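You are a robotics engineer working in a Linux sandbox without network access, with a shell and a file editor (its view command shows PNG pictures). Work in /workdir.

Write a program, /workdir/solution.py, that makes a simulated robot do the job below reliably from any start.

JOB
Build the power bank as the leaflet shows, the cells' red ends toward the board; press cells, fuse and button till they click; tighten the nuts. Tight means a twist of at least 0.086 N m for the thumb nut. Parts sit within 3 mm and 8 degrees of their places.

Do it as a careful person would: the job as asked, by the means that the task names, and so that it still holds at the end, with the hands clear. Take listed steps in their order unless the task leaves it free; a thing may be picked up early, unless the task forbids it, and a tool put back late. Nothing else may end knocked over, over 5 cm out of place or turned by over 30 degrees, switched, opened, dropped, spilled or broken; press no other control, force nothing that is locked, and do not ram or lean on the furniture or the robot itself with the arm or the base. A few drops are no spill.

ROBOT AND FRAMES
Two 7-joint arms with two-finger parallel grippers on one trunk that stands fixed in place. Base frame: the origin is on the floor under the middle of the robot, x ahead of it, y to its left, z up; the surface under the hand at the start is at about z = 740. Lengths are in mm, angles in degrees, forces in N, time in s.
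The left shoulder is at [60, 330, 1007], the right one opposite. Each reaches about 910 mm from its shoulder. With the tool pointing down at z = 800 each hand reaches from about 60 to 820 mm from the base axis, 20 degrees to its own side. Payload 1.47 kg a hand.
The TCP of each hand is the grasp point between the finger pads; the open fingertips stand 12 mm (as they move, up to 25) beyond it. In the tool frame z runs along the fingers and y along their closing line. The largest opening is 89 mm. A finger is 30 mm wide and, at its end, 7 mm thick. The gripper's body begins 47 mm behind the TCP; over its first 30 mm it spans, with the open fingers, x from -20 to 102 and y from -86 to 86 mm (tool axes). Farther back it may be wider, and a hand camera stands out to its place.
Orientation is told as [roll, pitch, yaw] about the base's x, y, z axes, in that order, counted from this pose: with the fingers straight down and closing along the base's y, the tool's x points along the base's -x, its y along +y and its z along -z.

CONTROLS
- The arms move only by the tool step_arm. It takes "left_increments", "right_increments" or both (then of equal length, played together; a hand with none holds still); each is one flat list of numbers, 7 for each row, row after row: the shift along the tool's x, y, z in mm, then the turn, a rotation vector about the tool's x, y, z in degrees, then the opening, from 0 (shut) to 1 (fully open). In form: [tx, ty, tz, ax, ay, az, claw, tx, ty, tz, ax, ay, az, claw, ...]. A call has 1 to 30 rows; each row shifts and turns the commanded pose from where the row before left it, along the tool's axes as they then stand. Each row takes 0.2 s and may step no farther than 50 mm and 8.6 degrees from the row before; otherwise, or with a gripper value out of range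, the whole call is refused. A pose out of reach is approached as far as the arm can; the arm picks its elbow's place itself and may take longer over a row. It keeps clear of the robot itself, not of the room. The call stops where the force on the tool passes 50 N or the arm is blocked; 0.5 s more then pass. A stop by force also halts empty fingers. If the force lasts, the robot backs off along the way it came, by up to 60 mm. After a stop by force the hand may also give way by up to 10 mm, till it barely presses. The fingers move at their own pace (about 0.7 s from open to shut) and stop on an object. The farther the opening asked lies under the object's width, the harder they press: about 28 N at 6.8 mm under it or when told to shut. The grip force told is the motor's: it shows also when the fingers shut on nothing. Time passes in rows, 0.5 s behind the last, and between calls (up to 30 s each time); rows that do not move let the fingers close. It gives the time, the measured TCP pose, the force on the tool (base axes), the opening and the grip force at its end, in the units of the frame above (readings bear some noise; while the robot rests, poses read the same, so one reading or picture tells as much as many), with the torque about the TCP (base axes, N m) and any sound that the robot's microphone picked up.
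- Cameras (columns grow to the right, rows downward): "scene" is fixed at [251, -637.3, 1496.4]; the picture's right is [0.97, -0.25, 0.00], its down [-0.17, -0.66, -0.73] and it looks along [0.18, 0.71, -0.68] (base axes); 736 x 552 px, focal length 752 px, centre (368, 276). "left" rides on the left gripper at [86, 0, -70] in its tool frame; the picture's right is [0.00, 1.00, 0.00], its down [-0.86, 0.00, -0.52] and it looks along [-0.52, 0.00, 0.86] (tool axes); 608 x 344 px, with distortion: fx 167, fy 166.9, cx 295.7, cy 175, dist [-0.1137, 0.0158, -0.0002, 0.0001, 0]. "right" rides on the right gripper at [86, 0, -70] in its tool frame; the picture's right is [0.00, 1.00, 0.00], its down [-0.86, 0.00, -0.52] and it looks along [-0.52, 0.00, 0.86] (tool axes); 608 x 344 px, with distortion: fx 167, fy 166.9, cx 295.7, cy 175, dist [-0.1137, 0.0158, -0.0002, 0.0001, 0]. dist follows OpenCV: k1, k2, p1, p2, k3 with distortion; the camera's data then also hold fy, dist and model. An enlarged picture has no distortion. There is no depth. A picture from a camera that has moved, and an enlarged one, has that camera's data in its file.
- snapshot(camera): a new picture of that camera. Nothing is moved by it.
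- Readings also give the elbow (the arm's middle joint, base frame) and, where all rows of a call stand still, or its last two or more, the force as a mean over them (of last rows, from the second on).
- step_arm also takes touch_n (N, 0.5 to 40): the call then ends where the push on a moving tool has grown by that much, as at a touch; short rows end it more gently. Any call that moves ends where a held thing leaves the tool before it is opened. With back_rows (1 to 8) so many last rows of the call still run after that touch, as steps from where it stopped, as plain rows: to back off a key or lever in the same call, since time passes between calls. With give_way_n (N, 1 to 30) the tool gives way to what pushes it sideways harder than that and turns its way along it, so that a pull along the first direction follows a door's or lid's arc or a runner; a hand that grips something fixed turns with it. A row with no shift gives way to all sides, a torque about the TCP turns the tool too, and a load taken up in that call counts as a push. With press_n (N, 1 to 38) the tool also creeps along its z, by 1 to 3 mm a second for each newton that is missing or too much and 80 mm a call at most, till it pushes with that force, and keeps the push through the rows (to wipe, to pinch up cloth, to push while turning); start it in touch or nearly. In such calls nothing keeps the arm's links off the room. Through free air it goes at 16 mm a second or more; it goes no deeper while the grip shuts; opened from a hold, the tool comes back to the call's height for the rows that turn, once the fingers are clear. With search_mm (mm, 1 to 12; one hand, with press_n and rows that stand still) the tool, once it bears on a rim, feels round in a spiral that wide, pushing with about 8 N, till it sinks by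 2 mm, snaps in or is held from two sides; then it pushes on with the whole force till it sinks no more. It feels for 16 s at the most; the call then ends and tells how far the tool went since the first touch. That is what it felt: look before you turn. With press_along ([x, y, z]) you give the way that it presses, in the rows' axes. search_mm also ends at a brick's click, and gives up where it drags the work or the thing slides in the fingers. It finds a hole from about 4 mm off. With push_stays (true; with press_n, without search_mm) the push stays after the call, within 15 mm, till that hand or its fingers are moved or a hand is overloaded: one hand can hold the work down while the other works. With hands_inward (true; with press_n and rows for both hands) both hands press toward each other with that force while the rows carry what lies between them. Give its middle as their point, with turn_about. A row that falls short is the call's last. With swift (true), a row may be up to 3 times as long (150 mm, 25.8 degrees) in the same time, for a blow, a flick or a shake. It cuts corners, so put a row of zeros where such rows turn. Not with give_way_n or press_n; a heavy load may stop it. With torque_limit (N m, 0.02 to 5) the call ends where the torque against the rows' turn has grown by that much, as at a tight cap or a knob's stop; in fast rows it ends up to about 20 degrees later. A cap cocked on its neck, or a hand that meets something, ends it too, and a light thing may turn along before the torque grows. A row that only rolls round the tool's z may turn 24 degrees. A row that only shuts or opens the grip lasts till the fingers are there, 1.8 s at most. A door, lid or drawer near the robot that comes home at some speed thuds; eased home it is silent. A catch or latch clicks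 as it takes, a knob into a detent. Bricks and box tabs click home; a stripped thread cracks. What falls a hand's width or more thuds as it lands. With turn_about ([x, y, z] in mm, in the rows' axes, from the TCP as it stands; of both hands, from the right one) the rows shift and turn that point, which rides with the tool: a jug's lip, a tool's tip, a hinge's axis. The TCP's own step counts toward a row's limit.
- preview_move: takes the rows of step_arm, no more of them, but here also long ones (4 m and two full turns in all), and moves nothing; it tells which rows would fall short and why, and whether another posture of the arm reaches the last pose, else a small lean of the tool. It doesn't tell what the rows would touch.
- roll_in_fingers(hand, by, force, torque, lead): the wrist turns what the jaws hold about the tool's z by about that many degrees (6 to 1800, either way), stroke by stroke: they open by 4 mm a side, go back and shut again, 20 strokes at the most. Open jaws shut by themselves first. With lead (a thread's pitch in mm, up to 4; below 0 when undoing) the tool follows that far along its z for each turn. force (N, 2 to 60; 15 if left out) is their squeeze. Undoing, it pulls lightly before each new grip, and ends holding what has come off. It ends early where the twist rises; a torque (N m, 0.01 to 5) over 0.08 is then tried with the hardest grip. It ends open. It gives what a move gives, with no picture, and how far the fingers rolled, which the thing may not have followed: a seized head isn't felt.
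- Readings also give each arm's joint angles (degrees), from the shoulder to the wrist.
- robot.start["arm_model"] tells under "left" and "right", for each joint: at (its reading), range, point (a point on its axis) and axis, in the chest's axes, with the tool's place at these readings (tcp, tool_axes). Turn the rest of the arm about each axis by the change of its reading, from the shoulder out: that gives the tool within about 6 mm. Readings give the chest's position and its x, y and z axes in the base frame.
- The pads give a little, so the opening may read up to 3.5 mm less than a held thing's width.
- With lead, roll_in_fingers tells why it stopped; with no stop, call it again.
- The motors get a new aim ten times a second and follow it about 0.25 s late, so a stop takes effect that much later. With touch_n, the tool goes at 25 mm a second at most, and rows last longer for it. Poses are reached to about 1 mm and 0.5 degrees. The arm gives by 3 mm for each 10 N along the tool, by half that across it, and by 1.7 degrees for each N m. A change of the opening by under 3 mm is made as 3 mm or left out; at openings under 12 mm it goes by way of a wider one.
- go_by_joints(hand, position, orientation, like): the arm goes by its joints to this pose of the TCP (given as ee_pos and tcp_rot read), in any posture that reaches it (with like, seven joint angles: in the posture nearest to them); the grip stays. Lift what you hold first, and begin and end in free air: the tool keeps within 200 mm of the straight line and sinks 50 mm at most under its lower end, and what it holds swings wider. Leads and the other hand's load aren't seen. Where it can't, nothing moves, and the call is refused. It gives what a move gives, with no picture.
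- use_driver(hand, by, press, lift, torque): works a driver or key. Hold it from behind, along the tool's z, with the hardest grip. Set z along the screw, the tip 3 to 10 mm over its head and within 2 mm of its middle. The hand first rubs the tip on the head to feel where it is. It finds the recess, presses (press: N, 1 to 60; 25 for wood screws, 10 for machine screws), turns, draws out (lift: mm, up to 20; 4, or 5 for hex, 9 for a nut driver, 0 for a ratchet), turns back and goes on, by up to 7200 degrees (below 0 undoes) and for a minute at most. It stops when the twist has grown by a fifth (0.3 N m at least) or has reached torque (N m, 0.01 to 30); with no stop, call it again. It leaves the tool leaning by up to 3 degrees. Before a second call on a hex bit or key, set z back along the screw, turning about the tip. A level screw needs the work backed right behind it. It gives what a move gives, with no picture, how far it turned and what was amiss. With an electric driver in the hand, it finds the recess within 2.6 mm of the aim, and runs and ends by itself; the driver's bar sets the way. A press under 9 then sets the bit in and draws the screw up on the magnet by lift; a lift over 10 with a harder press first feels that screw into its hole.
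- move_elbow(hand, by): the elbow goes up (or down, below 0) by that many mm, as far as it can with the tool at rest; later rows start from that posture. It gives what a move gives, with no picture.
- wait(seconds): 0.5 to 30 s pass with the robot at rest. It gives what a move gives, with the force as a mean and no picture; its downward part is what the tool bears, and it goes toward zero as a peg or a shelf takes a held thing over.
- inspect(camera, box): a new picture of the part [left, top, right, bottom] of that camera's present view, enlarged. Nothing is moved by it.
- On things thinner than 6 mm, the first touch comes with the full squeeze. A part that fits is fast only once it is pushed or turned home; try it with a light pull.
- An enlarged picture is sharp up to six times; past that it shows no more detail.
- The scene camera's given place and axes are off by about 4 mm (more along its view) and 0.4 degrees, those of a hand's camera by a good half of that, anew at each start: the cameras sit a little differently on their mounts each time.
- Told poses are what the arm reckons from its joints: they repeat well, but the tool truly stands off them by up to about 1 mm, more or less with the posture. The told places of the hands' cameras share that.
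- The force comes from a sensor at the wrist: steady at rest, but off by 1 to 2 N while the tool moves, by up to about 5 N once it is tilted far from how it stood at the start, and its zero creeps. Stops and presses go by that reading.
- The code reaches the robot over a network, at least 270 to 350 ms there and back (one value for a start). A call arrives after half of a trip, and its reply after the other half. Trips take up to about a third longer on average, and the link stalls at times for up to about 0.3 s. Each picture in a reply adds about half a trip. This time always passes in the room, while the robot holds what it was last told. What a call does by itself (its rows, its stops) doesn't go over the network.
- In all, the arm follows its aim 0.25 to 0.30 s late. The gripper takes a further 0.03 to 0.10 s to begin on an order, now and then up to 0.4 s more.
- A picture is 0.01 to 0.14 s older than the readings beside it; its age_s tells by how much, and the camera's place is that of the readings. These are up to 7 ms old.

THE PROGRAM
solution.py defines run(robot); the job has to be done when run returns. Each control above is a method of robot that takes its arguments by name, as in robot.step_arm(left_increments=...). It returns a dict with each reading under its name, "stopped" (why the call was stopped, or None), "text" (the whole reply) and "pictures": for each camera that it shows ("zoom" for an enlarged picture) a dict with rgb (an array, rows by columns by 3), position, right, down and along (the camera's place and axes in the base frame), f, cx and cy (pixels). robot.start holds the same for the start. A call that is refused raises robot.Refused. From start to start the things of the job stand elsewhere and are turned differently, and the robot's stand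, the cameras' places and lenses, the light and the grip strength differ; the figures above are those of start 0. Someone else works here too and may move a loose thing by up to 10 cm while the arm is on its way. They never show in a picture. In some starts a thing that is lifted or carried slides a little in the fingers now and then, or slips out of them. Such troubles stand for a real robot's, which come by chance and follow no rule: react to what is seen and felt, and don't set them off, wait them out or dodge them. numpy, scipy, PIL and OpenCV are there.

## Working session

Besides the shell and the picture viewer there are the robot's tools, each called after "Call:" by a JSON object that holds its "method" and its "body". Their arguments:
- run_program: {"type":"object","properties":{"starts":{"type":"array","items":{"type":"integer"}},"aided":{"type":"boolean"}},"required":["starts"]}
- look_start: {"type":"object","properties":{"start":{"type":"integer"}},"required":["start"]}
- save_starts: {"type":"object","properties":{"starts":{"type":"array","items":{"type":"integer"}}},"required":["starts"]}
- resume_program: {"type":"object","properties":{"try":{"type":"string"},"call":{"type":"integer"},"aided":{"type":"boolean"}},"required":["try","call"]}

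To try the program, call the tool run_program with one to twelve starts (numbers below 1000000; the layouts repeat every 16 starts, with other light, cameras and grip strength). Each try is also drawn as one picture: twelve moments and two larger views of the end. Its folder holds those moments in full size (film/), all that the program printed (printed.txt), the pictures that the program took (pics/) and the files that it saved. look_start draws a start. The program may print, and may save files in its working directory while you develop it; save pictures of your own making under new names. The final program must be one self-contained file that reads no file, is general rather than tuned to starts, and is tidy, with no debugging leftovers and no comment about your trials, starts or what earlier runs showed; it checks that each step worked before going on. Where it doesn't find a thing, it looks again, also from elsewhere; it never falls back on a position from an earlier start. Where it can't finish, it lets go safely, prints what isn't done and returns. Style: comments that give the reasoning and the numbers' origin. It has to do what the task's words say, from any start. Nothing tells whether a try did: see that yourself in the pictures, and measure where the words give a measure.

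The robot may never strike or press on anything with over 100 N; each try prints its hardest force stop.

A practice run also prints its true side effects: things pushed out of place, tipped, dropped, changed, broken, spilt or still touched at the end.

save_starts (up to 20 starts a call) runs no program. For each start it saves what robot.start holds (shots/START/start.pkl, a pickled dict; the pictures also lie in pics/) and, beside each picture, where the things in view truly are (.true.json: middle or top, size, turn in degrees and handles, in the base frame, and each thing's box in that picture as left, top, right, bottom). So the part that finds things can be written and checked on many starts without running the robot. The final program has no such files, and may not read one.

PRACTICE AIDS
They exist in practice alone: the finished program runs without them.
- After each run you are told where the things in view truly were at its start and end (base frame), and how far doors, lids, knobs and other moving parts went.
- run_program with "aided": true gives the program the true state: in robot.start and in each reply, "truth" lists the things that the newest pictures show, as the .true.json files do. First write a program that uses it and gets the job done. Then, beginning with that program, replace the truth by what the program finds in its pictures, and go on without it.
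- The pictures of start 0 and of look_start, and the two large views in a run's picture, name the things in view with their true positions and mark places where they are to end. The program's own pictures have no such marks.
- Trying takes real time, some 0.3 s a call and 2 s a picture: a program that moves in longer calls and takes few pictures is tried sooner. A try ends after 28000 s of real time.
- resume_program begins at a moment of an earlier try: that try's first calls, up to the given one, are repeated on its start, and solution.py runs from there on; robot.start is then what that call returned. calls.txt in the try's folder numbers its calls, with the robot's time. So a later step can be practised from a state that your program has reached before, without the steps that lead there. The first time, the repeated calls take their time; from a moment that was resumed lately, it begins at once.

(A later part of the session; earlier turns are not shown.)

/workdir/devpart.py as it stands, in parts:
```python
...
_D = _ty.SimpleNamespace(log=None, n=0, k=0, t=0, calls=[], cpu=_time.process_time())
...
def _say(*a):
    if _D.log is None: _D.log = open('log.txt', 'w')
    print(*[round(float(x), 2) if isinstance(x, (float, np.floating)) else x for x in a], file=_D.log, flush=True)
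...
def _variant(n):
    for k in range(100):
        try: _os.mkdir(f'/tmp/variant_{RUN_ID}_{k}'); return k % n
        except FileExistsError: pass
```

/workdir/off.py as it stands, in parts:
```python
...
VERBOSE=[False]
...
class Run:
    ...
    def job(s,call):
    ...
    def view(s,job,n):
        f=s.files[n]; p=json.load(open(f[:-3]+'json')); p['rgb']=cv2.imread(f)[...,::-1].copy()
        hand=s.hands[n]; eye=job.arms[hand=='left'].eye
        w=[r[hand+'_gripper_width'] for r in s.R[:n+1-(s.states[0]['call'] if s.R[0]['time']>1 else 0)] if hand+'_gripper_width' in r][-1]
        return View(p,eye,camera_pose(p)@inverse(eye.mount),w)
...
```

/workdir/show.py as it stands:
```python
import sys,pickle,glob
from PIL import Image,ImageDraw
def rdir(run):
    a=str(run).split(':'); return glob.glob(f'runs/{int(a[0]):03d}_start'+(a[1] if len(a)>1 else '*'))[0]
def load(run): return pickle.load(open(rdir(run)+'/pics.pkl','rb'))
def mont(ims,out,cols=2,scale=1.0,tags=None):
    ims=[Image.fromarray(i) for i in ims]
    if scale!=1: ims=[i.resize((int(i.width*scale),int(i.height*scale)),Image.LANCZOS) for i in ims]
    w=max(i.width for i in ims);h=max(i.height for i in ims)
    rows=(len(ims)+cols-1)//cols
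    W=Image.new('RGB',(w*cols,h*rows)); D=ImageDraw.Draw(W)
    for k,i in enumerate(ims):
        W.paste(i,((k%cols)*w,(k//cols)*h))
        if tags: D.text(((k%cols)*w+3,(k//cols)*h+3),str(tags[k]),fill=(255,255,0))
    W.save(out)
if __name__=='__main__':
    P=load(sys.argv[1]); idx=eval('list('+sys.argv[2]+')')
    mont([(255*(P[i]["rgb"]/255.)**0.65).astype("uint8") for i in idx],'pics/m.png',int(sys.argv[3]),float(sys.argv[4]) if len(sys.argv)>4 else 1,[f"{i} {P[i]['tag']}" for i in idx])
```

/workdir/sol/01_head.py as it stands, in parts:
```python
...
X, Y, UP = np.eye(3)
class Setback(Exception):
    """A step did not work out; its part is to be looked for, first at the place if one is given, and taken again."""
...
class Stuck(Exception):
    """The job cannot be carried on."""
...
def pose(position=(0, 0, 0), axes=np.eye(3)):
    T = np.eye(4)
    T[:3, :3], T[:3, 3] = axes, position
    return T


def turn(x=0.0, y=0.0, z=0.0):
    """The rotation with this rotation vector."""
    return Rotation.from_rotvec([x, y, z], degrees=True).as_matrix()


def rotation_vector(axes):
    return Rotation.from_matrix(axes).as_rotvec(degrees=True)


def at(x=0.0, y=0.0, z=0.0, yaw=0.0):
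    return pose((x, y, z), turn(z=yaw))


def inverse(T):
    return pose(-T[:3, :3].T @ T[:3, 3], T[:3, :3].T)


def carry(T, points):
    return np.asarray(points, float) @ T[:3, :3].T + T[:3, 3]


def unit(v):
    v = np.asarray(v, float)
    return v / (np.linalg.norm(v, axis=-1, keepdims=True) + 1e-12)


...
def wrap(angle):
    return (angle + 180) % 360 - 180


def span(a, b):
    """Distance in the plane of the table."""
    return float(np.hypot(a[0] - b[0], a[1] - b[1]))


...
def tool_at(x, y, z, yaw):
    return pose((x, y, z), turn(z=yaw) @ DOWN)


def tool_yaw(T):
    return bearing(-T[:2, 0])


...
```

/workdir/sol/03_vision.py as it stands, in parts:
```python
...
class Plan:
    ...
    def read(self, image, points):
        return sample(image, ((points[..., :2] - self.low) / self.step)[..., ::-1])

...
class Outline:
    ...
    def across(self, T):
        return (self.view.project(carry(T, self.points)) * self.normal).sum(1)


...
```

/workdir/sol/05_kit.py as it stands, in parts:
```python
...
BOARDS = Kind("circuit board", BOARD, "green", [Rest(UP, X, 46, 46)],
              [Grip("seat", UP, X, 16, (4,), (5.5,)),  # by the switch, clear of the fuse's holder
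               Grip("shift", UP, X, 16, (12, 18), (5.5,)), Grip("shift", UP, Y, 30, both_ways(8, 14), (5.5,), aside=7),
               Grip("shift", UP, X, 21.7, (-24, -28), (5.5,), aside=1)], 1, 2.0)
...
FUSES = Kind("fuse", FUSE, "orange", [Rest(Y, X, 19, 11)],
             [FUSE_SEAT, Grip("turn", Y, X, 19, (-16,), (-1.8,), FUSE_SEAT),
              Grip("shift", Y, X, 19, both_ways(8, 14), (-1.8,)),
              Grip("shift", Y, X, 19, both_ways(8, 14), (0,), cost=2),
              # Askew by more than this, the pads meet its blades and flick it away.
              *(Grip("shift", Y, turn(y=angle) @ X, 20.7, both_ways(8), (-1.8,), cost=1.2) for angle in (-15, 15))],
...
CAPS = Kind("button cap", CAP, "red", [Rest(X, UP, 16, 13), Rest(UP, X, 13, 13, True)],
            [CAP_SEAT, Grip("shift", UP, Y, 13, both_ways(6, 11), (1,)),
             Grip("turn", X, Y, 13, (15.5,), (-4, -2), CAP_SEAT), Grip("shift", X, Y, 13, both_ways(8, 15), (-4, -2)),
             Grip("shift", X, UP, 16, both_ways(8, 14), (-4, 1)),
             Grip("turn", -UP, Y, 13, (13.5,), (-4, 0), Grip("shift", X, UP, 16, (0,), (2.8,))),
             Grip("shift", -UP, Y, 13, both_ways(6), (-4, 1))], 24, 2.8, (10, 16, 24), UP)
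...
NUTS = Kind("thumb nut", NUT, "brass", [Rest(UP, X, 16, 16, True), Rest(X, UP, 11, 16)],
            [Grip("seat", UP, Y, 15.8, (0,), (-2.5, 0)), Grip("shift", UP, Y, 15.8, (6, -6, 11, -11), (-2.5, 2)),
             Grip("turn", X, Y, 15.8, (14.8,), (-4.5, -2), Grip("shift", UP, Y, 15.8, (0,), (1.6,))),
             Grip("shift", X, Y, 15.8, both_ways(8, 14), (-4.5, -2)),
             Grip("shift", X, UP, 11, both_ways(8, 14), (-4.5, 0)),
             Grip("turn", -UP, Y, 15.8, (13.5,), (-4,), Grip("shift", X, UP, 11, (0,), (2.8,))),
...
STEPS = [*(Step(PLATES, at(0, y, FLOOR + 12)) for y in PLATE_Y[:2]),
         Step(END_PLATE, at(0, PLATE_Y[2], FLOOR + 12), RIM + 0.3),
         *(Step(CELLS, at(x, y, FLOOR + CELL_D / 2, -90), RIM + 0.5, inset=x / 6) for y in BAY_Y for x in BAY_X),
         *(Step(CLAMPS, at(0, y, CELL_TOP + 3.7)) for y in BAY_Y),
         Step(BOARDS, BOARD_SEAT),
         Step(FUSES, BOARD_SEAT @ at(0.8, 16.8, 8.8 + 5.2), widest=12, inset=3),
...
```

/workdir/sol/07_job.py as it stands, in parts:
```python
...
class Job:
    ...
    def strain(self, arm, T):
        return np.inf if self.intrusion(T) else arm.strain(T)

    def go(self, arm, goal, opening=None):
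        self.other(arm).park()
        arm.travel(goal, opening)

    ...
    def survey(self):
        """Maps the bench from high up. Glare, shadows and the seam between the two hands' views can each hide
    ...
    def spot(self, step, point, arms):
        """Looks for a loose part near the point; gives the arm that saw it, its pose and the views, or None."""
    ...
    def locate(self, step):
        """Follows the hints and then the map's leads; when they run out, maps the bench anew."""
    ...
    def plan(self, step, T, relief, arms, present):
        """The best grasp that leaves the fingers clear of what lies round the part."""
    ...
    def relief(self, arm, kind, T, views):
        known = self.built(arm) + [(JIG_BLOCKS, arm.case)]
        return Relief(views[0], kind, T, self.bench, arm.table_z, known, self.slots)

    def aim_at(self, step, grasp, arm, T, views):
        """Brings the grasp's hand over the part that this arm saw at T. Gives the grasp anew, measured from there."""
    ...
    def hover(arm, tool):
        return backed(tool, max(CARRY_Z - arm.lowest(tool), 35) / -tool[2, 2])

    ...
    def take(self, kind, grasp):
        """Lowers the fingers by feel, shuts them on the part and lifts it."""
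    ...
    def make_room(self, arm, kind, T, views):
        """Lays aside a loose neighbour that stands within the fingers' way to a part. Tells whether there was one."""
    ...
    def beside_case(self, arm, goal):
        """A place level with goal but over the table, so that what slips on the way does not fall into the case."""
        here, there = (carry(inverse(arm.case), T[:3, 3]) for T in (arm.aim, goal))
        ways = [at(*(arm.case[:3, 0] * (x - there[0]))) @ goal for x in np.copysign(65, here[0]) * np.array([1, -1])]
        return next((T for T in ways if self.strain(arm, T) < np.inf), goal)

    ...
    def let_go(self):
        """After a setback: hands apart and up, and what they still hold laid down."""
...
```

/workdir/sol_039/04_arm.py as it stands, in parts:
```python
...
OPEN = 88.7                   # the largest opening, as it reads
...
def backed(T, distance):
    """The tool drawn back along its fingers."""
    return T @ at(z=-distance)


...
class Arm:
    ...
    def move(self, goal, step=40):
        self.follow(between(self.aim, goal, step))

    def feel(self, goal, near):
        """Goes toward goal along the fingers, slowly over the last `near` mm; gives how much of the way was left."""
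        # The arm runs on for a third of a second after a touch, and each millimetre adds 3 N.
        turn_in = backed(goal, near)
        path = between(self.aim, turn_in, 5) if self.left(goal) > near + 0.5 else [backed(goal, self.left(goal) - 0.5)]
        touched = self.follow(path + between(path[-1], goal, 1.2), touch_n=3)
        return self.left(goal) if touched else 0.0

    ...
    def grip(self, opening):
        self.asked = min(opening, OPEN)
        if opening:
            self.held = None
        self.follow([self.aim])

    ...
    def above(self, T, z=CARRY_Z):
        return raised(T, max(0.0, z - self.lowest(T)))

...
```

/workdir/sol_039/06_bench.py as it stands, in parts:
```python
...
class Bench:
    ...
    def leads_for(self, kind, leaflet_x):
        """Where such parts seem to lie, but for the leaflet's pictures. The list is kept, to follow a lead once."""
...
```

```bash
cd /workdir && cat > t58.py <<'E'
from off import *
for name,call,ns,p in (('39:57',40,(50,52),(460,26,760)),('39:60',40,(52,54),(418,-69,760)),('39:60',40,(94,96),(411,-73,760))):
    r=Run(name); job=r.job(call); st=STEPS[0]; kind=st.kind
    views=[r.view(job,n) for n in ns]; arm=views[0].eye.arm
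    job.look_down=lambda *a: (arm,views)
    f=job.spot(st,np.array(p,float),job.arms)
    T=f[1]; R=job.relief(arm,kind,T,views); t=time.time()
    g=job.plan(st,T,R,job.arms,arm)
    print(name,'%.1fs'%(time.time()-t),(T[:3,3]-arm.case[:3,3]).round(),'up',T[2,:3].round(2),g.grip.use,g.grip.across.round(2),'w %.1f'%g.grip.width,'cost %.1f'%g.cost,'open %.1f'%g.opening,'tilt %.0f'%np.degrees(np.arccos(-g.tool[2,2])),'yaw %.0f'%tool_yaw(g.tool),g.blocked)
r=Run('39:63'); job=r.job(410); job.done=[STEPS[i] for i in (0,1,3,4,7,9)]; st=STEPS[11]
views=[r.view(job,n) for n in (408,410)]; arm=views[0].eye.arm; job.look_down=lambda *a: (arm,views)
T=job.spot(st,np.array([353.,12,746]),job.arms)[1]; g=job.plan(st,T,job.relief(arm,CAPS,T,views),job.arms,arm); print(g.grip.use,g.cost,g.blocked)
VERBOSE[0]=True
job.aim_at=lambda st,g,*a: g; job.take=lambda k,g: print('take',k.name,g.cost,g.tool[:3,3]); job.set_down=lambda a: None
t=time.time(); print(job.make_room(arm,CAPS,T,views),time.time()-t)
E
python3 t58.py 2>&1 | cut -c1-200
```

```text
39:57 0.5s [  3. -28.  22.] up [-0.  1. -0.] shift [0.88 0.   0.47] w 54.5 cost 5.6 open 63.5 tilt 0 yaw -178 False
39:60 0.3s [ 10. -74.  27.] up [-0.44  0.76  0.49] shift [0. 0. 1.] w 24.0 cost 14.1 open 29.6 tilt 29 yaw 142 True
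39:60 0.7s [  3. -78.  23.] up [ 0.31 -0.95 -0.08] shift [0. 0. 1.] w 24.0 cost 16.8 open 29.6 tilt 4 yaw -58 True
shift 13.250101662673398 True
  @ collar 0.25
  @ spot thumb nut [337.83  41.96 745.2    0.     0.01   2.05] 0.7668902008994878
  @ spot thumb nut [337.83  41.96 745.2    0.     0.01   2.05] 0.7668902008994878
  @ neighbour thumb nut [337.71  41.51 747.7 ] 13.860363207960742 [337.83  41.96 745.2 ]
  @ plan right seat 0.4744536459983201 24.8 [337.83  41.96 767.92] 152.04700474396603
take thumb nut 0.4744536459983201 [337.83  41.96 767.92]
True 7.108739137649536
```

```bash
cd /workdir && cat > x40.py <<'E'
_V = _variant(12)
STEPS[:] = [STEPS[i] for i in ((0, 1, 2) if _V < 4 else (9, 10, 11, 12, 13, 14, 15, 16))]
STOP_AT = 5
_look_in = Job.look_in
def _li(self, arm, step, S):
    seen = _D.__dict__.setdefault('dropped', []); key = id(step); kind = step.kind
    if seen.count(key) >= 2 or _V >= 4: return _look_in(self, arm, step, S)
    seen.append(key); rng = np.random.default_rng(); _D.step_t = _D.t
    goal = arm.above(arm.case @ step.seat @ S @ inverse(arm.held.pose))
    beside = self.beside_case(arm, goal); way = unit(beside[:3, 3] - goal[:3, 3]); d = rng.uniform(0, 32)
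    self.go(arm, beside); start = arm.aim
    path = [at(*(way * x)) @ goal for x in (d + 25, d + 5, d - 12, d - 24)]
    poses, rows = [arm.aim] + path, []
    for i, s in enumerate(inverse(a) @ b for a, b in zip(poses, poses[1:])):
        rows += [float(v) for v in (*s[:3, 3], *rotation_vector(s[:3, :3]), 0 if i < 3 else (arm.opening + 10) / OPEN)]
    arm.read(arm.robot.step_arm(**{arm.hand + '_increments': rows})); arm.aim = arm.tool
    arm.grip(min(arm.opening + 8, OPEN))
    place = goal[:3, 3].copy(); _say('INJECTED DROP', kind.name, d, place)
    raise Setback("it slipped out of the fingers", place)
Job.look_in = _li
def _crowd(job, step):
    rng = np.random.default_rng(); job.hints = []; job.failed = []
    job.survey()
    arm, T, _ = job.locate(step); P = T[:3, 3]; nut = STEPS[-1]
    leads = [p for p in job.bench.leads_for(NUTS, job.leaflet_x) if span(p, P) > 20][:3]
    a0, r = rng.uniform(0, 360), {FUSES: 27, CAPS: 25.5, NUTS: 24.5}[step.kind]
    angles = [a0 + 15 * i for i in range(24)]; used = []
    for lead in leads:
        ok = [a for a in angles if all(abs(wrap(a - u)) > 85 for u in used) and
              all(job.bench.plan.read(job.bench.room, (P + (r + 3) * turn(z=a) @ X + s * turn(z=a) @ Y)[None])[0] > 9 for s in (-12, 0, 12))]
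        if not ok: break
        a = ok[0]; used.append(a); target = P + r * turn(z=a) @ X
        found = job.spot(nut, lead, job.arms)
        if not found or span(found[1][:3, 3], P) < 12: continue
        arm, Q, views = found
        arms = [b for b in job.arms if min(job.strain(b, tool_at(*target[:2], 768, a + y)) for y in (0, 180)) < np.inf]
        if not arms: continue
        g = job.plan(nut, Q, job.relief(arm, NUTS, Q, views), arms, arm)
        g = job.aim_at(nut, g, arm, Q, views); job.take(NUTS, g); arm = g.arm
        off = carry(tool_at(0, 0, 0, 0), arm.held.pose[:3, 3])
        tool = min((tool_at(*target[:2], arm.table_z + 5.5, a + y) @ at(*-arm.held.pose[:3, 3]) for y in (0, 180)), key=lambda t: job.strain(arm, t))
        job.go(arm, job.hover(arm, tool)); arm.feel(backed(tool, -3), 12); arm.grip(arm.opening + 6); arm.move(job.hover(arm, arm.aim), 20)
        _say('CROWDED', step.kind.name, P, target)
    return P
_do = Job.do
def _d(self, step):
    _D.step_t = _D.t + 400
    if step.kind in (FUSES, CAPS, NUTS):
        try: P = _crowd(self, step); self.bench.leads[step.kind.name] = [P]
        except Setback as e: _say('crowd setback', e); self.let_go(); self.survey()
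    _D.step_t = _D.t; _say('BEGIN', step.kind.name)
    try: _do(self, step)
    except Stuck as e:
        print('GAVE UP', step.kind.name, e); _say('GAVE UP', e)
        if 'dev: time' in str(e) or step.kind is BOARDS: raise
        self.let_go(); STEPS.remove(step)
Job.do = _d
_spot = Job.spot
def _s(self, step, point, arms):
    if _D.t - _D.step_t > STEP_MAX: raise Stuck('dev: step too long')
    return _spot(self, step, point, arms)
Job.spot = _s
STEP_MAX = 380
E
python3 build.py dev tmax=1500 extra=x40.py && cp -r sol sol_040
```

```text
(no output)
```

Call:
{"method": "run_program", "body": {"starts": [48,49,50,52,54,56,57,59,60,61,62,63]}}

```text
start 48: the simulator could not run this start; take another

start 49: the simulator could not run this start; take another

start 50: the program ran to its end; ended at 1236 s after 445 calls; force stops 0; side effects: none; picture: runs/040_start50/film.png
truly, at the start (base frame, mm): contact plate middle [378.0, 85.0, 755.0], turned -90.0 degrees; contact plate middle [378.0, 45.0, 755.0], turned -90.0 degrees; contact plate middle [378.0, 5.0, 755.0], turned -90.0 degrees; cell clamp middle [538.0, -150.0, 744.0], turned -114.0 degrees; cell clamp middle [368.0, -191.0, 744.0], turned 167.0 degrees; circuit board middle [397.0, -118.0, 750.0], turned -30.0 degrees; clear cover middle [623.0, 5.0, 756.0], turned -90.0 degrees; blue cell middle [417.0, 144.0, 749.0], turned 33.0 degrees; blue cell middle [338.0, 211.0, 749.0], turned 18.0 degrees; blue cell middle [309.0, 95.0, 749.0], turned -108.0 degrees; blue cell middle [559.0, 205.0, 754.0], turned -90.0 degrees; orange fuse middle [325.0, -124.0, 743.0], turned 0.0 degrees; red button cap middle [608.0, -229.0, 746.0], turned -78.0 degrees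; thumb nut middle [326.0, -221.0, 745.0], turned -25.0 degrees; thumb nut middle [515.0, -213.0, 745.0], turned -137.0 degrees; thumb nut middle [465.0, -243.0, 745.0], turned 91.0 degrees
truly, at the end (base frame, mm): contact plate middle [509.0, -41.0, 762.0], turned -90.0 degrees; contact plate middle [499.0, 78.0, 757.0], turned 0.0 degrees; contact plate middle [509.0, 29.0, 762.0], turned -90.0 degrees; cell clamp middle [538.0, -150.0, 744.0], turned -114.0 degrees; cell clamp middle [368.0, -191.0, 744.0], turned 167.0 degrees; circuit board middle [397.0, -118.0, 750.0], turned -30.0 degrees; clear cover middle [623.0, 5.0, 756.0], turned -90.0 degrees; blue cell middle [417.0, 144.0, 749.0], turned 33.0 degrees; blue cell middle [338.0, 211.0, 749.0], turned 18.0 degrees; blue cell middle [309.0, 95.0, 749.0], turned -108.0 degrees; blue cell middle [559.0, 205.0, 754.0], turned -90.0 degrees; orange fuse middle [325.0, -124.0, 743.0], turned 0.0 degrees; red button cap middle [608.0, -229.0, 746.0], turned -78.0 degrees; thumb nut middle [326.0, -221.0, 745.0], turned -25.0 degrees; thumb nut middle [515.0, -213.0, 745.0], turned -137.0 degrees; thumb nut middle [465.0, -243.0, 745.0], turned 91.0 degrees
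contact plate: it slipped out of the fingers
contact plate: it slipped out of the fingers
contact plate: it slipped out of the fingers
contact plate: the fingers did not close on it as they should
contact plate: it slipped out of the fingers
contact plate: its seat could not be made out
contact plate: it slipped out of the fingers
contact plate: the fingers met something on the way down
contact plate: the fingers met something on the way down
contact plate: the fingers did not close on it as they should
contact plate: the fingers did not close on it as they should
contact plate: the fingers met something on the way down
contact plate: the fingers met something on the way down
contact plate: the fingers met something on the way down
contact plate: the fingers met something on the way down
GAVE UP contact plate dev: step too long
The power bank is built.

start 52: the simulator could not run this start; take another

start 54: the program ran to its end; ended at 1102 s after 348 calls; force stops 0; side effects: none; picture: runs/040_start54/film.png
truly, at the start (base frame, mm): contact plate middle [428.0, 85.0, 755.0], turned -90.0 degrees; contact plate middle [428.0, 45.0, 755.0], turned -90.0 degrees; contact plate middle [428.0, 5.0, 755.0], turned -90.0 degrees; cell clamp middle [488.0, 122.0, 744.0], turned -116.0 degrees; cell clamp middle [460.0, -66.0, 744.0], turned -110.0 degrees; circuit board middle [487.0, -201.0, 750.0], turned -157.0 degrees; clear cover middle [673.0, 5.0, 756.0], turned -90.0 degrees; blue cell middle [368.0, 137.0, 749.0], turned 86.0 degrees; blue cell middle [488.0, 20.0, 749.0], turned 60.0 degrees; blue cell middle [720.0, 165.0, 749.0], turned 19.0 degrees; blue cell middle [692.0, 222.0, 749.0], turned -156.0 degrees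; orange fuse middle [736.0, -58.0, 743.0], turned 154.0 degrees; red button cap middle [696.0, -142.0, 746.0], turned 16.0 degrees; thumb nut middle [663.0, -198.0, 745.0], turned 171.0 degrees; thumb nut middle [555.0, -176.0, 745.0], turned -76.0 degrees; thumb nut middle [619.0, 120.0, 745.0], turned 19.0 degrees
truly, at the end (base frame, mm): contact plate middle [428.0, 85.0, 755.0], turned -90.0 degrees; contact plate middle [428.0, 45.0, 755.0], turned -90.0 degrees; contact plate middle [428.0, 5.0, 755.0], turned -90.0 degrees; cell clamp middle [488.0, 122.0, 744.0], turned -116.0 degrees; cell clamp middle [460.0, -66.0, 744.0], turned -110.0 degrees; circuit board middle [558.0, -70.0, 764.0], turned -90.0 degrees; clear cover middle [559.0, 4.0, 779.0], turned -90.0 degrees; blue cell middle [368.0, 137.0, 749.0], turned 86.0 degrees; blue cell middle [488.0, 20.0, 749.0], turned 60.0 degrees; blue cell middle [720.0, 165.0, 749.0], turned 19.0 degrees; blue cell middle [692.0, 222.0, 749.0], turned -156.0 degrees; red button cap middle [558.0, -70.0, 776.0], turned 42.0 degrees; thumb nut middle [397.0, -71.0, 745.0], turned 109.0 degrees; thumb nut middle [362.0, -35.0, 745.0], turned -36.0 degrees; thumb nut middle [362.0, -70.0, 745.0], turned 86.0 degrees; thumb nut middle [539.0, -99.0, 787.0], turned 34.0 degrees
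Stopped: dev stop.
Not done: thumb nut, thumb nut, thumb nut.

start 56: the simulator could not run this start; take another

start 57: the program ran to its end; ended at 1217 s after 436 calls; force stops 0; side effects: none; picture: runs/040_start57/film.png
truly, at the start (base frame, mm): contact plate middle [328.0, 135.0, 755.0], turned -90.0 degrees; contact plate middle [328.0, 95.0, 755.0], turned -90.0 degrees; contact plate middle [328.0, 55.0, 755.0], turned -90.0 degrees; cell clamp middle [655.0, 15.0, 744.0], turned -23.0 degrees; cell clamp middle [379.0, 10.0, 744.0], turned 36.0 degrees; circuit board middle [311.0, -118.0, 750.0], turned 119.0 degrees; clear cover middle [573.0, 55.0, 756.0], turned -90.0 degrees; blue cell middle [340.0, -48.0, 749.0], turned 180.0 degrees; blue cell middle [313.0, 253.0, 749.0], turned -91.0 degrees; blue cell middle [630.0, 140.0, 749.0], turned -82.0 degrees; blue cell middle [615.0, 233.0, 749.0], turned -24.0 degrees; orange fuse middle [548.0, -89.0, 743.0], turned -21.0 degrees; red button cap middle [400.0, -181.0, 746.0], turned -40.0 degrees; thumb nut middle [378.0, 101.0, 745.0], turned -30.0 degrees; thumb nut middle [263.0, 80.0, 745.0], turned -120.0 degrees; thumb nut middle [374.0, 177.0, 745.0], turned 74.0 degrees
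truly, at the end (base frame, mm): contact plate middle [328.0, 135.0, 755.0], turned -90.0 degrees; contact plate middle [328.0, 95.0, 755.0], turned -90.0 degrees; contact plate middle [328.0, 55.0, 755.0], turned -90.0 degrees; cell clamp middle [655.0, 15.0, 744.0], turned -23.0 degrees; cell clamp middle [379.0, 10.0, 744.0], turned 36.0 degrees; circuit board middle [457.0, -19.0, 764.0], turned -90.0 degrees; clear cover middle [458.0, 55.0, 779.0], turned -90.0 degrees; blue cell middle [340.0, -48.0, 749.0], turned 180.0 degrees; blue cell middle [313.0, 253.0, 749.0], turned -91.0 degrees; blue cell middle [630.0, 140.0, 749.0], turned -82.0 degrees; blue cell middle [615.0, 233.0, 749.0], turned -24.0 degrees; orange fuse middle [474.0, -20.0, 767.0], turned -90.0 degrees; red button cap middle [457.0, -19.0, 776.0], turned -66.0 degrees; thumb nut middle [378.0, 101.0, 745.0], turned -30.0 degrees; thumb nut middle [378.0, -213.0, 745.0], turned -149.0 degrees; thumb nut middle [426.0, -203.0, 745.0], turned 38.0 degrees
Stopped: dev stop.
Not done: thumb nut, thumb nut, thumb nut.

start 59: the program ran to its end; ended at 1175 s after 420 calls; force stops 0; side effects: none; picture: runs/040_start59/film.png
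truly, at the start (base frame, mm): contact plate middle [328.0, 185.0, 755.0], turned -90.0 degrees; contact plate middle [328.0, 145.0, 755.0], turned -90.0 degrees; contact plate middle [328.0, 105.0, 755.0], turned -90.0 degrees; cell clamp middle [382.0, -5.0, 744.0], turned 17.0 degrees; cell clamp middle [271.0, 249.0, 744.0], turned 18.0 degrees; circuit board middle [560.0, -64.0, 750.0], turned 97.0 degrees; clear cover middle [573.0, 105.0, 756.0], turned -90.0 degrees; blue cell middle [413.0, 276.0, 754.0], turned -95.0 degrees; blue cell middle [312.0, 262.0, 749.0], turned 50.0 degrees; blue cell middle [582.0, 330.0, 749.0], turned 175.0 degrees; blue cell middle [609.0, 285.0, 749.0], turned 1.0 degrees; orange fuse middle [298.0, 53.0, 743.0], turned 81.0 degrees; red button cap middle [442.0, -78.0, 746.0], turned -69.0 degrees; thumb nut middle [356.0, 60.0, 745.0], turned 104.0 degrees; thumb nut middle [589.0, -131.0, 745.0], turned 155.0 degrees; thumb nut middle [533.0, 134.0, 745.0], turned 172.0 degrees
truly, at the end (base frame, mm): contact plate middle [328.0, 185.0, 755.0], turned -90.0 degrees; contact plate middle [328.0, 145.0, 755.0], turned -90.0 degrees; contact plate middle [328.0, 105.0, 755.0], turned -90.0 degrees; cell clamp middle [382.0, -5.0, 744.0], turned 17.0 degrees; cell clamp middle [271.0, 249.0, 744.0], turned 18.0 degrees; circuit board middle [457.0, 31.0, 764.0], turned -90.0 degrees; clear cover middle [457.0, 105.0, 779.0], turned -90.0 degrees; blue cell middle [413.0, 276.0, 754.0], turned -95.0 degrees; blue cell middle [312.0, 262.0, 749.0], turned 50.0 degrees; blue cell middle [582.0, 330.0, 749.0], turned 175.0 degrees; blue cell middle [609.0, 285.0, 749.0], turned 1.0 degrees; orange fuse middle [474.0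, 30.0, 767.0], turned -90.0 degrees; red button cap middle [457.0, 31.0, 776.0], turned -29.0 degrees; thumb nut middle [438.0, 1.0, 787.0], turned 70.0 degrees; thumb nut middle [349.0, -47.0, 745.0], turned 127.0 degrees; thumb nut middle [348.0, -13.0, 745.0], turned -20.0 degrees
Stopped: dev stop.
Not done: thumb nut, thumb nut, thumb nut.

start 60: the program ran to its end; ended at 1116 s after 356 calls; force stops 0; side effects: none; picture: runs/040_start60/film.png
truly, at the start (base frame, mm): contact plate middle [278.0, 85.0, 755.0], turned -90.0 degrees; contact plate middle [278.0, 45.0, 755.0], turned -90.0 degrees; contact plate middle [278.0, 5.0, 755.0], turned -90.0 degrees; cell clamp middle [598.0, 10.0, 744.0], turned -127.0 degrees; cell clamp middle [379.0, -205.0, 744.0], turned 156.0 degrees; circuit board middle [311.0, -84.0, 750.0], turned -124.0 degrees; clear cover middle [523.0, 5.0, 756.0], turned -90.0 degrees; blue cell middle [582.0, 122.0, 749.0], turned -85.0 degrees; blue cell middle [335.0, -172.0, 749.0], turned -89.0 degrees; blue cell middle [303.0, 145.0, 752.0], turned -82.0 degrees; blue cell middle [242.0, 224.0, 749.0], turned -68.0 degrees; orange fuse middle [452.0, -226.0, 743.0], turned -113.0 degrees; red button cap middle [617.0, -44.0, 746.0], turned 179.0 degrees; thumb nut middle [214.0, -37.0, 745.0], turned 122.0 degrees; thumb nut middle [242.0, 159.0, 745.0], turned -151.0 degrees; thumb nut middle [237.0, -169.0, 745.0], turned 164.0 degrees
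truly, at the end (base frame, mm): contact plate middle [278.0, 85.0, 755.0], turned -90.0 degrees; contact plate middle [278.0, 45.0, 755.0], turned -90.0 degrees; contact plate middle [278.0, 5.0, 755.0], turned -90.0 degrees; cell clamp middle [598.0, 10.0, 744.0], turned -127.0 degrees; cell clamp middle [379.0, -205.0, 744.0], turned 156.0 degrees; circuit board middle [408.0, -69.0, 764.0], turned -90.0 degrees; clear cover middle [408.0, 6.0, 779.0], turned -90.0 degrees; blue cell middle [582.0, 122.0, 749.0], turned -85.0 degrees; blue cell middle [335.0, -172.0, 749.0], turned -89.0 degrees; blue cell middle [303.0, 145.0, 752.0], turned -82.0 degrees; blue cell middle [242.0, 224.0, 749.0], turned -68.0 degrees; orange fuse middle [425.0, -70.0, 767.0], turned -90.0 degrees; red button cap middle [408.0, -69.0, 776.0], turned -61.0 degrees; thumb nut middle [616.0, -33.0, 745.0], turned 26.0 degrees; thumb nut middle [394.0, 82.0, 757.0], turned -85.0 degrees; thumb nut middle [237.0, -169.0, 745.0], turned 164.0 degrees
Stopped: dev stop.
Not done: thumb nut, thumb nut, thumb nut.

start 61: the simulator could not run this start; take another

start 62: the simulator could not run this start; take another

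start 63: the simulator could not run this start; take another
```

```bash
cd /workdir; ls -d runs/040*; for d in runs/040_start*; do echo "$d $(wc -l < $d/log.txt 2>/dev/null) $(tail -n1 $d/log.txt 2>/dev/null | cut -c1-120)"; done; df -h /workdir /tmp | cat; free -m; du -sh runs
```

```text
runs/040_start48
runs/040_start49
runs/040_start50
runs/040_start52
runs/040_start54
runs/040_start56
runs/040_start57
runs/040_start59
runs/040_start60
runs/040_start61
runs/040_start62
runs/040_start63
runs/040_start48 142   @ plan left seat 0.08 24.8 [ 320.82 -107.14  768.38] 120.4 
runs/040_start49 117   @ plan right turn 2.38 58.0 [ 566.3  -112.33  781.58] 0.12 [d016]
runs/040_start50 684 #445 t1236.0 r 16  [300.0, -500.6, 999.5] [-0.3, 0.1, 144.8] F [0.1, 0.1, 0.1] w 88.8 J3 -40 J7 30 right joints allow a 
runs/040_start52 95   @ set down [ 610.      0.    759.13 -145.76  -84.58  -24.81] 
runs/040_start54 531 #348 t1101.7 r 16  [300.5, -501.1, 999.6] [-0.2, 0.2, 145.1] F [-0.2, 0.1, 0.0] w 88.8 J3 -40 J7 30 right joints allow a
runs/040_start56 115   @ plan left seat 0.12 24.8 [ 293.63 -241.45  767.8 ] 105.8 
runs/040_start57 662 #436 t1217.2 l 22  [299.5, 499.8, 1000.8] [-0.2, 0.0, -144.9] F [-0.3, 0.0, -0.4] w 88.9 J3 4 J7 -2 left joints allow a 
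runs/040_start59 666 #419 t1174.8 l 3  [300.7, 499.2, 1000.6] [-0.1, -0.1, -144.9] F [0.2, -1.0, 0.4] w 88.8 J3 7 J7 -4 left joints allow a t
runs/040_start60 533 #353 t1115.9 l 7  [299.8, 500.0, 999.9] [0.1, -0.1, -145.0] F [1.9, -0.1, -1.2] w 88.8 J3 -13 J7 8 left joints allow a t
runs/040_start61 116   @ plan right seat 0.14 24.8 [ 434.89 -121.36  768.41] -150.14 
runs/040_start62 117   @ plan right shift 3.97 12.5 [451.95   9.18 813.1 ] -179.51 [d016]
runs/040_start63 125   @ plan left seat 0.2 24.8 [237.79  22.78 768.2 ] 120.73 
Filesystem      Size  Used Avail Use% Mounted on
/dev/vda        252G  8.1G   74G  10% /
/dev/vda        252G  8.1G   74G  10% /
               total        used        free      shared  buff/cache   available
Mem:            3984         283        3777          13          95        3701
Swap:              0           0           0
6.3G	runs
```

```bash
cd /workdir && for s in 54 57 59 60; do echo "== $s"; grep "CROWDED\|BEGIN\|neighbour\|SETBACK\|@ drag\|GAVE\|crowd setback\|==== step\|set down" runs/040_start$s/log.txt | cut -c1-150; done
```

```text
== 54
==== step 0 circuit board call 34 t105.2 cpu 40
BEGIN circuit board
==== step 1 fuse call 53 t146.0 cpu 50
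BEGIN fuse
  @ set down [ 410.   -100.    742.91   25.74  113.05  113.05] 
==== step 2 button cap call 127 t443.8 cpu 253
CROWDED button cap [ 697.01 -141.84  746.59] [ 682.32 -121.    746.59]
CROWDED button cap [ 697.01 -141.84  746.59] [ 676.17 -156.53  746.59]
BEGIN button cap
  @ set down [ 460.   -120.    746.81 -117.23  -19.17 -117.23] 
==== step 3 cover call 234 t695.2 cpu 304
BEGIN cover
==== step 4 thumb nut call 252 t734.1 cpu 316
CROWDED thumb nut [379.85 -52.94 745.94] [362.79 -35.36 745.94]
CROWDED thumb nut [379.85 -52.94 745.94] [362.27 -70.   745.94]
CROWDED thumb nut [379.85 -52.94 745.94] [396.92 -70.52 745.94]
BEGIN thumb nut
  @ drag [380.39 -51.6  745.85  -0.01   0.     0.17] [409.36 -43.84 745.81  -0.     0.     0.17] [380.39 -51.6  775.85] -150.0 
==== step 5 thumb nut call 347 t1096.8 cpu 384
== 57
==== step 0 circuit board call 34 t105.6 cpu 40
BEGIN circuit board
==== step 1 fuse call 53 t150.9 cpu 50
CROWDED fuse [546.26 -92.09 742.04] [572.99 -95.85 742.04]
CROWDED fuse [546.26 -92.09 742.04] [530.01 -70.53 742.04]
BEGIN fuse
  @ set down [ 380.   -110.    742.2    88.91  -16.41  -16.41] 
==== step 2 button cap call 147 t398.2 cpu 268
CROWDED button cap [ 398.98 -180.03  746.17] [ 399.   -154.53  746.17]
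CROWDED button cap [ 398.98 -180.03  746.17] [ 373.48 -180.02  746.17]
CROWDED button cap [ 398.98 -180.03  746.17] [ 398.97 -205.53  746.17]
BEGIN button cap
  @ neighbour thumb nut [ 400.01 -154.96  747.79] 7.11 [ 399.71 -154.56  745.41] 
  @ set down [ 430.   -130.    745.39    0.      0.   -105.36] 
  @ set down [ 330.   -110.    746.39  103.91  -38.12  103.91] 
  @ set down [ 460.   -170.    746.1   103.96  -38.06  103.96] 
==== step 3 cover call 292 t725.4 cpu 327
BEGIN cover
==== step 4 thumb nut call 310 t766.4 cpu 339
CROWDED thumb nut [ 399.36 -205.    745.59] [ 376.39 -213.51  745.59]
CROWDED thumb nut [ 399.36 -205.    745.59] [ 423.76 -202.73  745.59]
BEGIN thumb nut
  @ drag [ 399.26 -205.03  745.42   -0.01    0.03   -0.1 ] [ 376.76 -166.06  745.39   -0.      0.     -0.1 ] [ 405.26 -194.64  775.42] 60.0 
  @ set down [ 380.   -110.    747.79  -48.61  -80.15  -48.61] 
  @ set down [550.   -80.   745.39  -0.    -0.   -90.04] 
==== step 5 thumb nut call 435 t1211.1 cpu 412
== 59
==== step 0 circuit board call 35 t112.5 cpu 41
BEGIN circuit board
==== step 1 fuse call 54 t159.1 cpu 51
CROWDED fuse [300.62  53.53 742.27] [276.52  65.72 742.27]
CROWDED fuse [300.62  53.53 742.27] [288.43  29.44 742.27]
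CROWDED fuse [300.62  53.53 742.27] [324.71  41.34 742.27]
BEGIN fuse
  @ drag [300.69  53.47 742.49  73.08  63.02  63.  ] [311.3   64.07 742.41  87.51  24.72  24.72] [300.69  53.47 769.6 ] -120.0 
  @ set down [370.   -70.   742.41  87.57  24.44  24.44] 
==== step 2 button cap call 172 t465.2 cpu 282
CROWDED button cap [441.34 -77.65 746.64] [465.52 -85.74 746.64]
CROWDED button cap [441.34 -77.65 746.64] [449.43 -53.47 746.64]
CROWDED button cap [441.34 -77.65 746.64] [417.16 -69.56 746.64]
BEGIN button cap
  @ neighbour thumb nut [450.15 -54.5  747.71] 5.82 [449.85 -53.87 745.57] 
  @ set down [330.   -30.   745.31   0.    -0.    70.89] 
  @ neighbour thumb nut [417.13 -69.67 745.31] 7.55 [416.71 -69.54 745.59] 
  @ set down [ 410.   -120.    745.31   -0.     -0.     -0.71] 
==== step 3 cover call 302 t758.9 cpu 341
BEGIN cover
==== step 4 thumb nut call 322 t804.8 cpu 352
CROWDED thumb nut [330.43 -30.3  745.61] [348.29 -47.07 745.61]
CROWDED thumb nut [330.43 -30.3  745.61] [347.19 -12.43 745.61]
CROWDED thumb nut [330.43 -30.3  745.61] [312.56 -13.54 745.61]
BEGIN thumb nut
  @ drag [330.55 -30.3  745.65   0.     0.     0.41] [318.9  -73.77 745.41   0.     0.     0.41] [330.55 -30.3  775.65] 90.0 
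==== step 5 thumb nut call 417 t1165.5 cpu 417
== 60
==== step 0 circuit board call 36 t114.0 cpu 40
BEGIN circuit board
==== step 1 fuse call 55 t155.5 cpu 50
CROWDED fuse [ 448.86 -225.69  742.21] [ 438.79 -200.64  742.21]
crowd setback the fingers did not close on it as they should
BEGIN fuse
  @ drag [ 448.56 -225.61  742.28   57.2   -85.41  -85.41] [ 422.58 -240.61  742.31   57.21  -85.41  -85.41] [ 448.56 -225.61  769.38] 165.0 
==== step 2 button cap call 153 t490.3 cpu 265
CROWDED button cap [616.78 -44.94 745.73] [637.89 -30.63 745.73]
crowd setback it slipped out of the fingers
BEGIN button cap
  @ set down [310.   -70.   746.21  -0.41 -90.    -0.41] 
==== step 3 cover call 260 t738.5 cpu 306
BEGIN cover
==== step 4 thumb nut call 278 t777.2 cpu 316
CROWDED thumb nut [639.3  -31.97 745.09] [614.82 -33.01 745.09]
BEGIN thumb nut
==== step 5 thumb nut call 350 t1105.5 cpu 362
```

```bash
cd /workdir && cat sol/03_vision.py | sed -n 1,135p
```

```text
# ---------------------------------------------------------------- pictures

def sample(image, uv):
    """The image's values at these pixel positions (columns, rows); zero outside of it."""
    flat = np.ascontiguousarray(uv, np.float32).reshape(-1, 2)
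    count = len(flat)
    grid = np.vstack([flat, np.zeros((-count % 1024 or 1024, 2), np.float32)]).reshape(-1, 1024, 2)
    values = cv2.remap(image, grid, None, cv2.INTER_LINEAR)
    return values.reshape(-1, *image.shape[2:])[:count].reshape(*uv.shape[:-1], *image.shape[2:])


def ramp(value, start, end):
    return np.clip((value - start) / (end - start), 0, 1)


def log_colours(rgb):
    """ln(red / green), ln(blue / green) and ln(green): shadow changes only the last."""
    logs = np.log(cv2.GaussianBlur(rgb.astype(np.float32), (0, 0), 0.8) + 3)
    return logs[..., 0] - logs[..., 1], logs[..., 2] - logs[..., 1], logs[..., 1]


def table_colour(views):
    """The commonest greenish colour; all others are counted from it, which undoes a camera's cast."""
    colours = np.vstack([np.dstack(log_colours(view.rgb)).reshape(-1, 3) for view in views])
    greenish = colours[(colours[:, 0] < -0.03) & (colours[:, 1] < -0.03)]
    if len(greenish) < 0.02 * len(colours):
        raise Stuck("the table is not in view")
    middle = np.median(greenish, 0)
    return np.median(colours[np.hypot(*(colours - middle)[:, :2].T) < 0.06], 0)


def camera_pose(picture):
    u, _, vt = np.linalg.svd(np.array([picture[k] for k in ("right", "down", "along")], float).T)
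    return pose(picture["position"], u @ vt)


class View:
    """An enlarged picture with its camera's corrected place, and the tool's pose beside it."""

    def __init__(self, picture, eye, tool, opening):
        self.rgb = picture["rgb"].astype(np.float32)
        self.f, self.centre = picture["f"], np.array([picture["cx"], picture["cy"]]) - 0.5
        self.told, self.eye, self.tool = camera_pose(picture), eye, tool
        self.size = np.array(self.rgb.shape[1::-1])
        self.hiders = [(fingers(opening), tool)]
        self._tints = {}

    @property
    def camera(self):
        return self.told @ self.eye.correction

    def project(self, points):
        q = carry(inverse(self.camera), points)
        return self.centre + self.f * q[..., :2] / np.maximum(q[..., 2:], 1)

    def inside(self, uv, margin=1):
        return ((uv >= margin) & (uv <= self.size - 1 - margin)).all(-1)

    def pixels_per_mm(self, point):
        return self.f / carry(inverse(self.camera), point)[2]

    def slide(self, point, z):
        """The point at height z that lies on the same line of sight."""
        origin = self.camera[:3, 3]
        return origin + (point - origin) * (z - origin[2]) / (point[2] - origin[2])

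    def hidden(self, points):
        mask = np.zeros(len(points), bool)
        for model, T in self.hiders:
            back = inverse(T)
            mask |= model.hides(carry(back, points), carry(back, self.camera[:3, 3]))
        return mask

    def covered(self, uv, tint):
        """Which pixels show the view's own fingers, or a known thing of the colour that is looked for."""
        masks = [silhouette(model, T, self, tint if i else None) for i, (model, T) in enumerate(self.hiders)]
        return sample(np.any(masks, 0).astype(np.uint8), uv) > 0

    def behind(self, things):
        """The same view, for fitting something that these (model, pose) pairs may hide."""
        view = copy(self)
        view.hiders = self.hiders + list(things)
        return view

    def bare(self):
        """The same view, for something that may as well lie on top of the known things."""
        view = copy(self)
        view.hiders = self.hiders[:1]
        return view

    def tint(self, name):
        """How surely each pixel shows this material, from 0 to 1."""
        if not self._tints:
            u, v, light = (a - b for a, b in zip(log_colours(self.rgb), self.eye.table_colour))
            # Glare moves each colour along a line toward grey, so the classes are wedges that
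            # open away from grey, which lies at (0.14, 0.10) counted from the table's green. Each
            # bound runs between the colours that two neighbouring materials have in the pictures.
            table = ramp(np.hypot(u, v), 0.105, 0.07)
            grey = ramp(np.hypot(u - 0.14, v - 0.11), 0.115, 0.08)
            tints = {
                "table": table,
                "wood": ramp(np.hypot(u - 0.33, (v + 0.2) * 0.8), 0.17, 0.12),
                "grey": grey,
                "black": grey * ramp(light, -0.15, -0.45),
                "green": ramp(u, -0.08, -0.14) * ramp(v, 0.03, -0.02),
                "blue": ramp(v, 0.33, 0.40) * ramp(u, 0.0, -0.15),
                "clear": ramp(v, 0.14, 0.19) * ramp(v, 0.42, 0.35) * ramp(u, 0.06, 0.0),
                "red": ramp(u, 0.4, 0.6) * ramp(v + 0.25 * (u - 0.6), -0.1, -0.02),
                "orange": ramp(u, 0.45, 0.53) * ramp(v + 0.9 * (u - 0.58), -0.06, -0.14),
                "brass": ramp(u, 0.56, 0.48) * ramp(v + 0.6 * u, -0.08, -0.17) * ramp(u, -0.05, 0.05),
            }
            self._tints.update({k: m.astype(np.float32) for k, m in tints.items()})
        return self._tints[name]


def silhouette(model, T, view, tint=None):
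    """The pixels that the model covers, or just its pieces of one colour."""
    mask = np.zeros(view.rgb.shape[:2], np.uint8)
    for solid in (solid for solid in model.solids if tint in (None, solid.tint)):
        corners = view.project(carry(T, solid.vertices()))
        cv2.fillConvexPoly(mask, cv2.convexHull(np.clip(np.round(corners), -5000, 5000).astype(np.int32)), 1)
    return mask > 0


class Plan:
    """Views laid flat on a level plane: rows run along x, columns along y."""

    def __init__(self, views, low, high, z, step, tint=""):
        self.low, self.step, self.z, self.views = np.array(low[:2], float), step, z, views
        xs, ys = (np.arange(a, b, step) for a, b in zip(low[:2], high[:2]))
        points = np.stack(np.broadcast_arrays(xs[:, None], ys[None, :], z), -1)
        self.pixels = [v.project(points) for v in views]
        self.seen = [v.inside(uv) & ~v.covered(uv, tint) for v, uv in zip(views, self.pixels)]
        # Each place is taken from the view that looks at it most nearly from above.
        distances = [np.where(seen, np.linalg.norm(points[..., :2] - v.camera[:2, 3], axis=-1), np.inf)
```

```bash
cd /workdir && sed -n 295,385p sol/03_vision.py; grep -n "_tints\|\.rgb" sol/*.py | grep -v "# dev" | cut -c1-150
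```

```text
@dataclass
class Fit:
    pose: np.ndarray
    match: float  # the share of the visible edges that lie on edges of the picture; the worst view counts most


def search(model, guesses, views, width):
    """The best of these poses, which must all show about the same edges as the first; and its score."""
    guesses = np.array(guesses)
    outlines = [o for o in (Outline(model, guesses[0], v) for v in views) if len(o.points) >= 8]
    if not outlines:
        return guesses[0], 0.0
    scores = np.mean([o.scores(guesses, width) for o in outlines], 0)
    return guesses[scores.argmax()], scores.max()


def around(T, reach, steps, axes=np.eye(3)):
    """Poses on a grid round T, T itself first: reach and steps are given for each of the six coordinates."""
    ranges = [np.arange(-int(r / s), int(r / s) + 1) * s if r else [0.0] for r, s in zip(reach, steps)]
    grid = np.stack(np.meshgrid(*ranges), -1).reshape(-1, 6)
    return nudged(np.tile(T, (len(grid), 1, 1)), grid[np.argsort(np.abs(grid).sum(1))], axes)


def refine(model, start, views, doubt, expected=None, axes=np.eye(3), windows=(1.2, 1.0, 0.7, 0.5, 0.4, 0.4)):
    """Gauss-Newton fit of the edges, held to the expected pose within doubt (three shifts, three turns).
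    Each round looks for the picture's edges within a narrower window, in mm."""
    T, expected = start, start if expected is None else expected
    prior = np.diag(1 / np.square(np.array(doubt, float)))
    for window in windows:
        off = np.concatenate([axes.T @ (T[:3, 3] - expected[:3, 3]),
                              axes.T @ rotation_vector(T[:3, :3] @ expected[:3, :3].T)])
        normal, target, matches = prior.copy(), -prior @ off, []
        for view in views:
            outline = Outline(model, T, view)
            if len(outline.points) < 8:
                continue
            gap, weight = outline.weighed_gaps(window)
            base = outline.across(T)
            slopes = np.column_stack([(outline.across(nudged(T, 0.01 * e, axes)) - base) / 0.01 for e in np.eye(6)])
            normal += slopes.T @ (slopes * weight[:, None])
            target += slopes.T @ (gap * weight)
            matches.append(weight.mean())
        T = nudged(T, np.linalg.solve(normal, target), axes)
    match = len(matches) / sum(1 / (m + 1e-9) for m in matches) if matches else 0.0
    return Fit(T, match)


def calibrate(eye, views, fits, case):
    """Corrects a camera's place on its mount from views of the case at several yaws; gives the case's pose.
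    It starts from each view's own fit, since the views disagree by twice the camera's error."""
    # The task tells how far a mount is off. The case lies level, and its height was felt.
    prior = np.diag(1 / np.square([3, 3, 4, 0.4, 0.4, 0.4, 5, 5, 0.05, 0.05, 0.05, 3]))
    start, off = case, np.zeros(12)

    def set_to(values):
        eye.correction = pose(values[:3], turn(*values[3:6]))
        return nudged(start, values[6:])

    marks = [Outline(CASE, fit.pose, view) for fit, view in zip(fits, views)]
    trusts = [float(fit.match > 0.7 * max(f.match for f in fits)) for fit in fits]
    for window in (None, None, 1.2, 0.8, 0.5, 0.4, 0.4):
        normal, target = prior.copy(), -prior @ off
        for view, mark, trust in zip(views, marks, trusts):
            T = set_to(off)
            outline = Outline(CASE, T, view) if window else mark
            base = outline.across(T)
            gap, weight = outline.weighed_gaps(window) if window else ((mark.uv * mark.normal).sum(1) - base, trust)
            slopes = np.column_stack([(outline.across(set_to(off + 0.01 * e)) - base) / 0.01 for e in np.eye(12)])
            weight = weight * np.full(len(gap), 0.05)  # the told poses, not the edges, set the accuracy here
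            normal += slopes.T @ (slopes * weight[:, None])
            target += slopes.T @ (gap * weight)
        off += np.linalg.solve(normal, target)
    return set_to(off)


def find_case(expected, view, rough=False):
    """The case's pose in this view. A rough guess, or an uncorrected camera, may be off by 15 mm in any direction."""
    axes, T = expected[:3, :3], expected
    if rough:
        T, _ = search(CASE, around(T, (15, 15, 15, 0, 0, 1.5), (1.9, 2.5, 3.7, 1, 1, 1.5), axes), [view], 1.6)
        T, _ = search(CASE, around(T, (3, 3, 4, 0, 0, 1.5), (1, 1, 2, 1, 1, 0.75), axes), [view], 1.0)
        expected = pose(T[:3, 3], axes)
    T, _ = search(CASE, around(T, (2.5, 2.5, 1, 0, 0, 0.5), (0.6, 0.6, 1, 1, 1, 0.5), axes), [view], 0.6)
    return refine(CASE, T, [view], (3, 3, 1, 0.03, 0.03, 2), expected, axes, (1.0, 0.7, 0.5, 0.4))


sol/03_vision.py:24:    colours = np.vstack([np.dstack(log_colours(view.rgb)).reshape(-1, 3) for view in views])
sol/03_vision.py:41:        self.rgb = picture["rgb"].astype(np.float32)
sol/03_vision.py:44:        self.size = np.array(self.rgb.shape[1::-1])
sol/03_vision.py:46:        self._tints = {}
sol/03_vision.py:93:        if not self._tints:
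sol/03_vision.py:94:            u, v, light = (a - b for a, b in zip(log_colours(self.rgb), self.eye.table_colour))
sol/03_vision.py:112:            self._tints.update({k: m.astype(np.float32) for k, m in tints.items()})
sol/03_vision.py:113:        return self._tints[name]
sol/03_vision.py:118:    mask = np.zeros(view.rgb.shape[:2], np.uint8)
sol/03_vision.py:237:        soft = cv2.GaussianBlur(self.view.rgb, (0, 0), reach / 2)
sol/03_vision.py:251:        profile = sum(sample(self.view.rgb, line + side * self.along[:, None]) for side in (-1.5, -0.5, 0.5, 1.5)) / 4
sol/05_kit.py:320:    spot, face = (np.median(sample(view.rgb[..., 0], view.project(carry(T, rod(0, 0, d, (0, 0)).corners(8 * end)))))
sol/05_kit.py:337:        outside, inside = (sample(view.rgb[..., 0], view.project(carry(body, rod(0, 0, d, (0, 0)).corners(5.5 + rise))))
```

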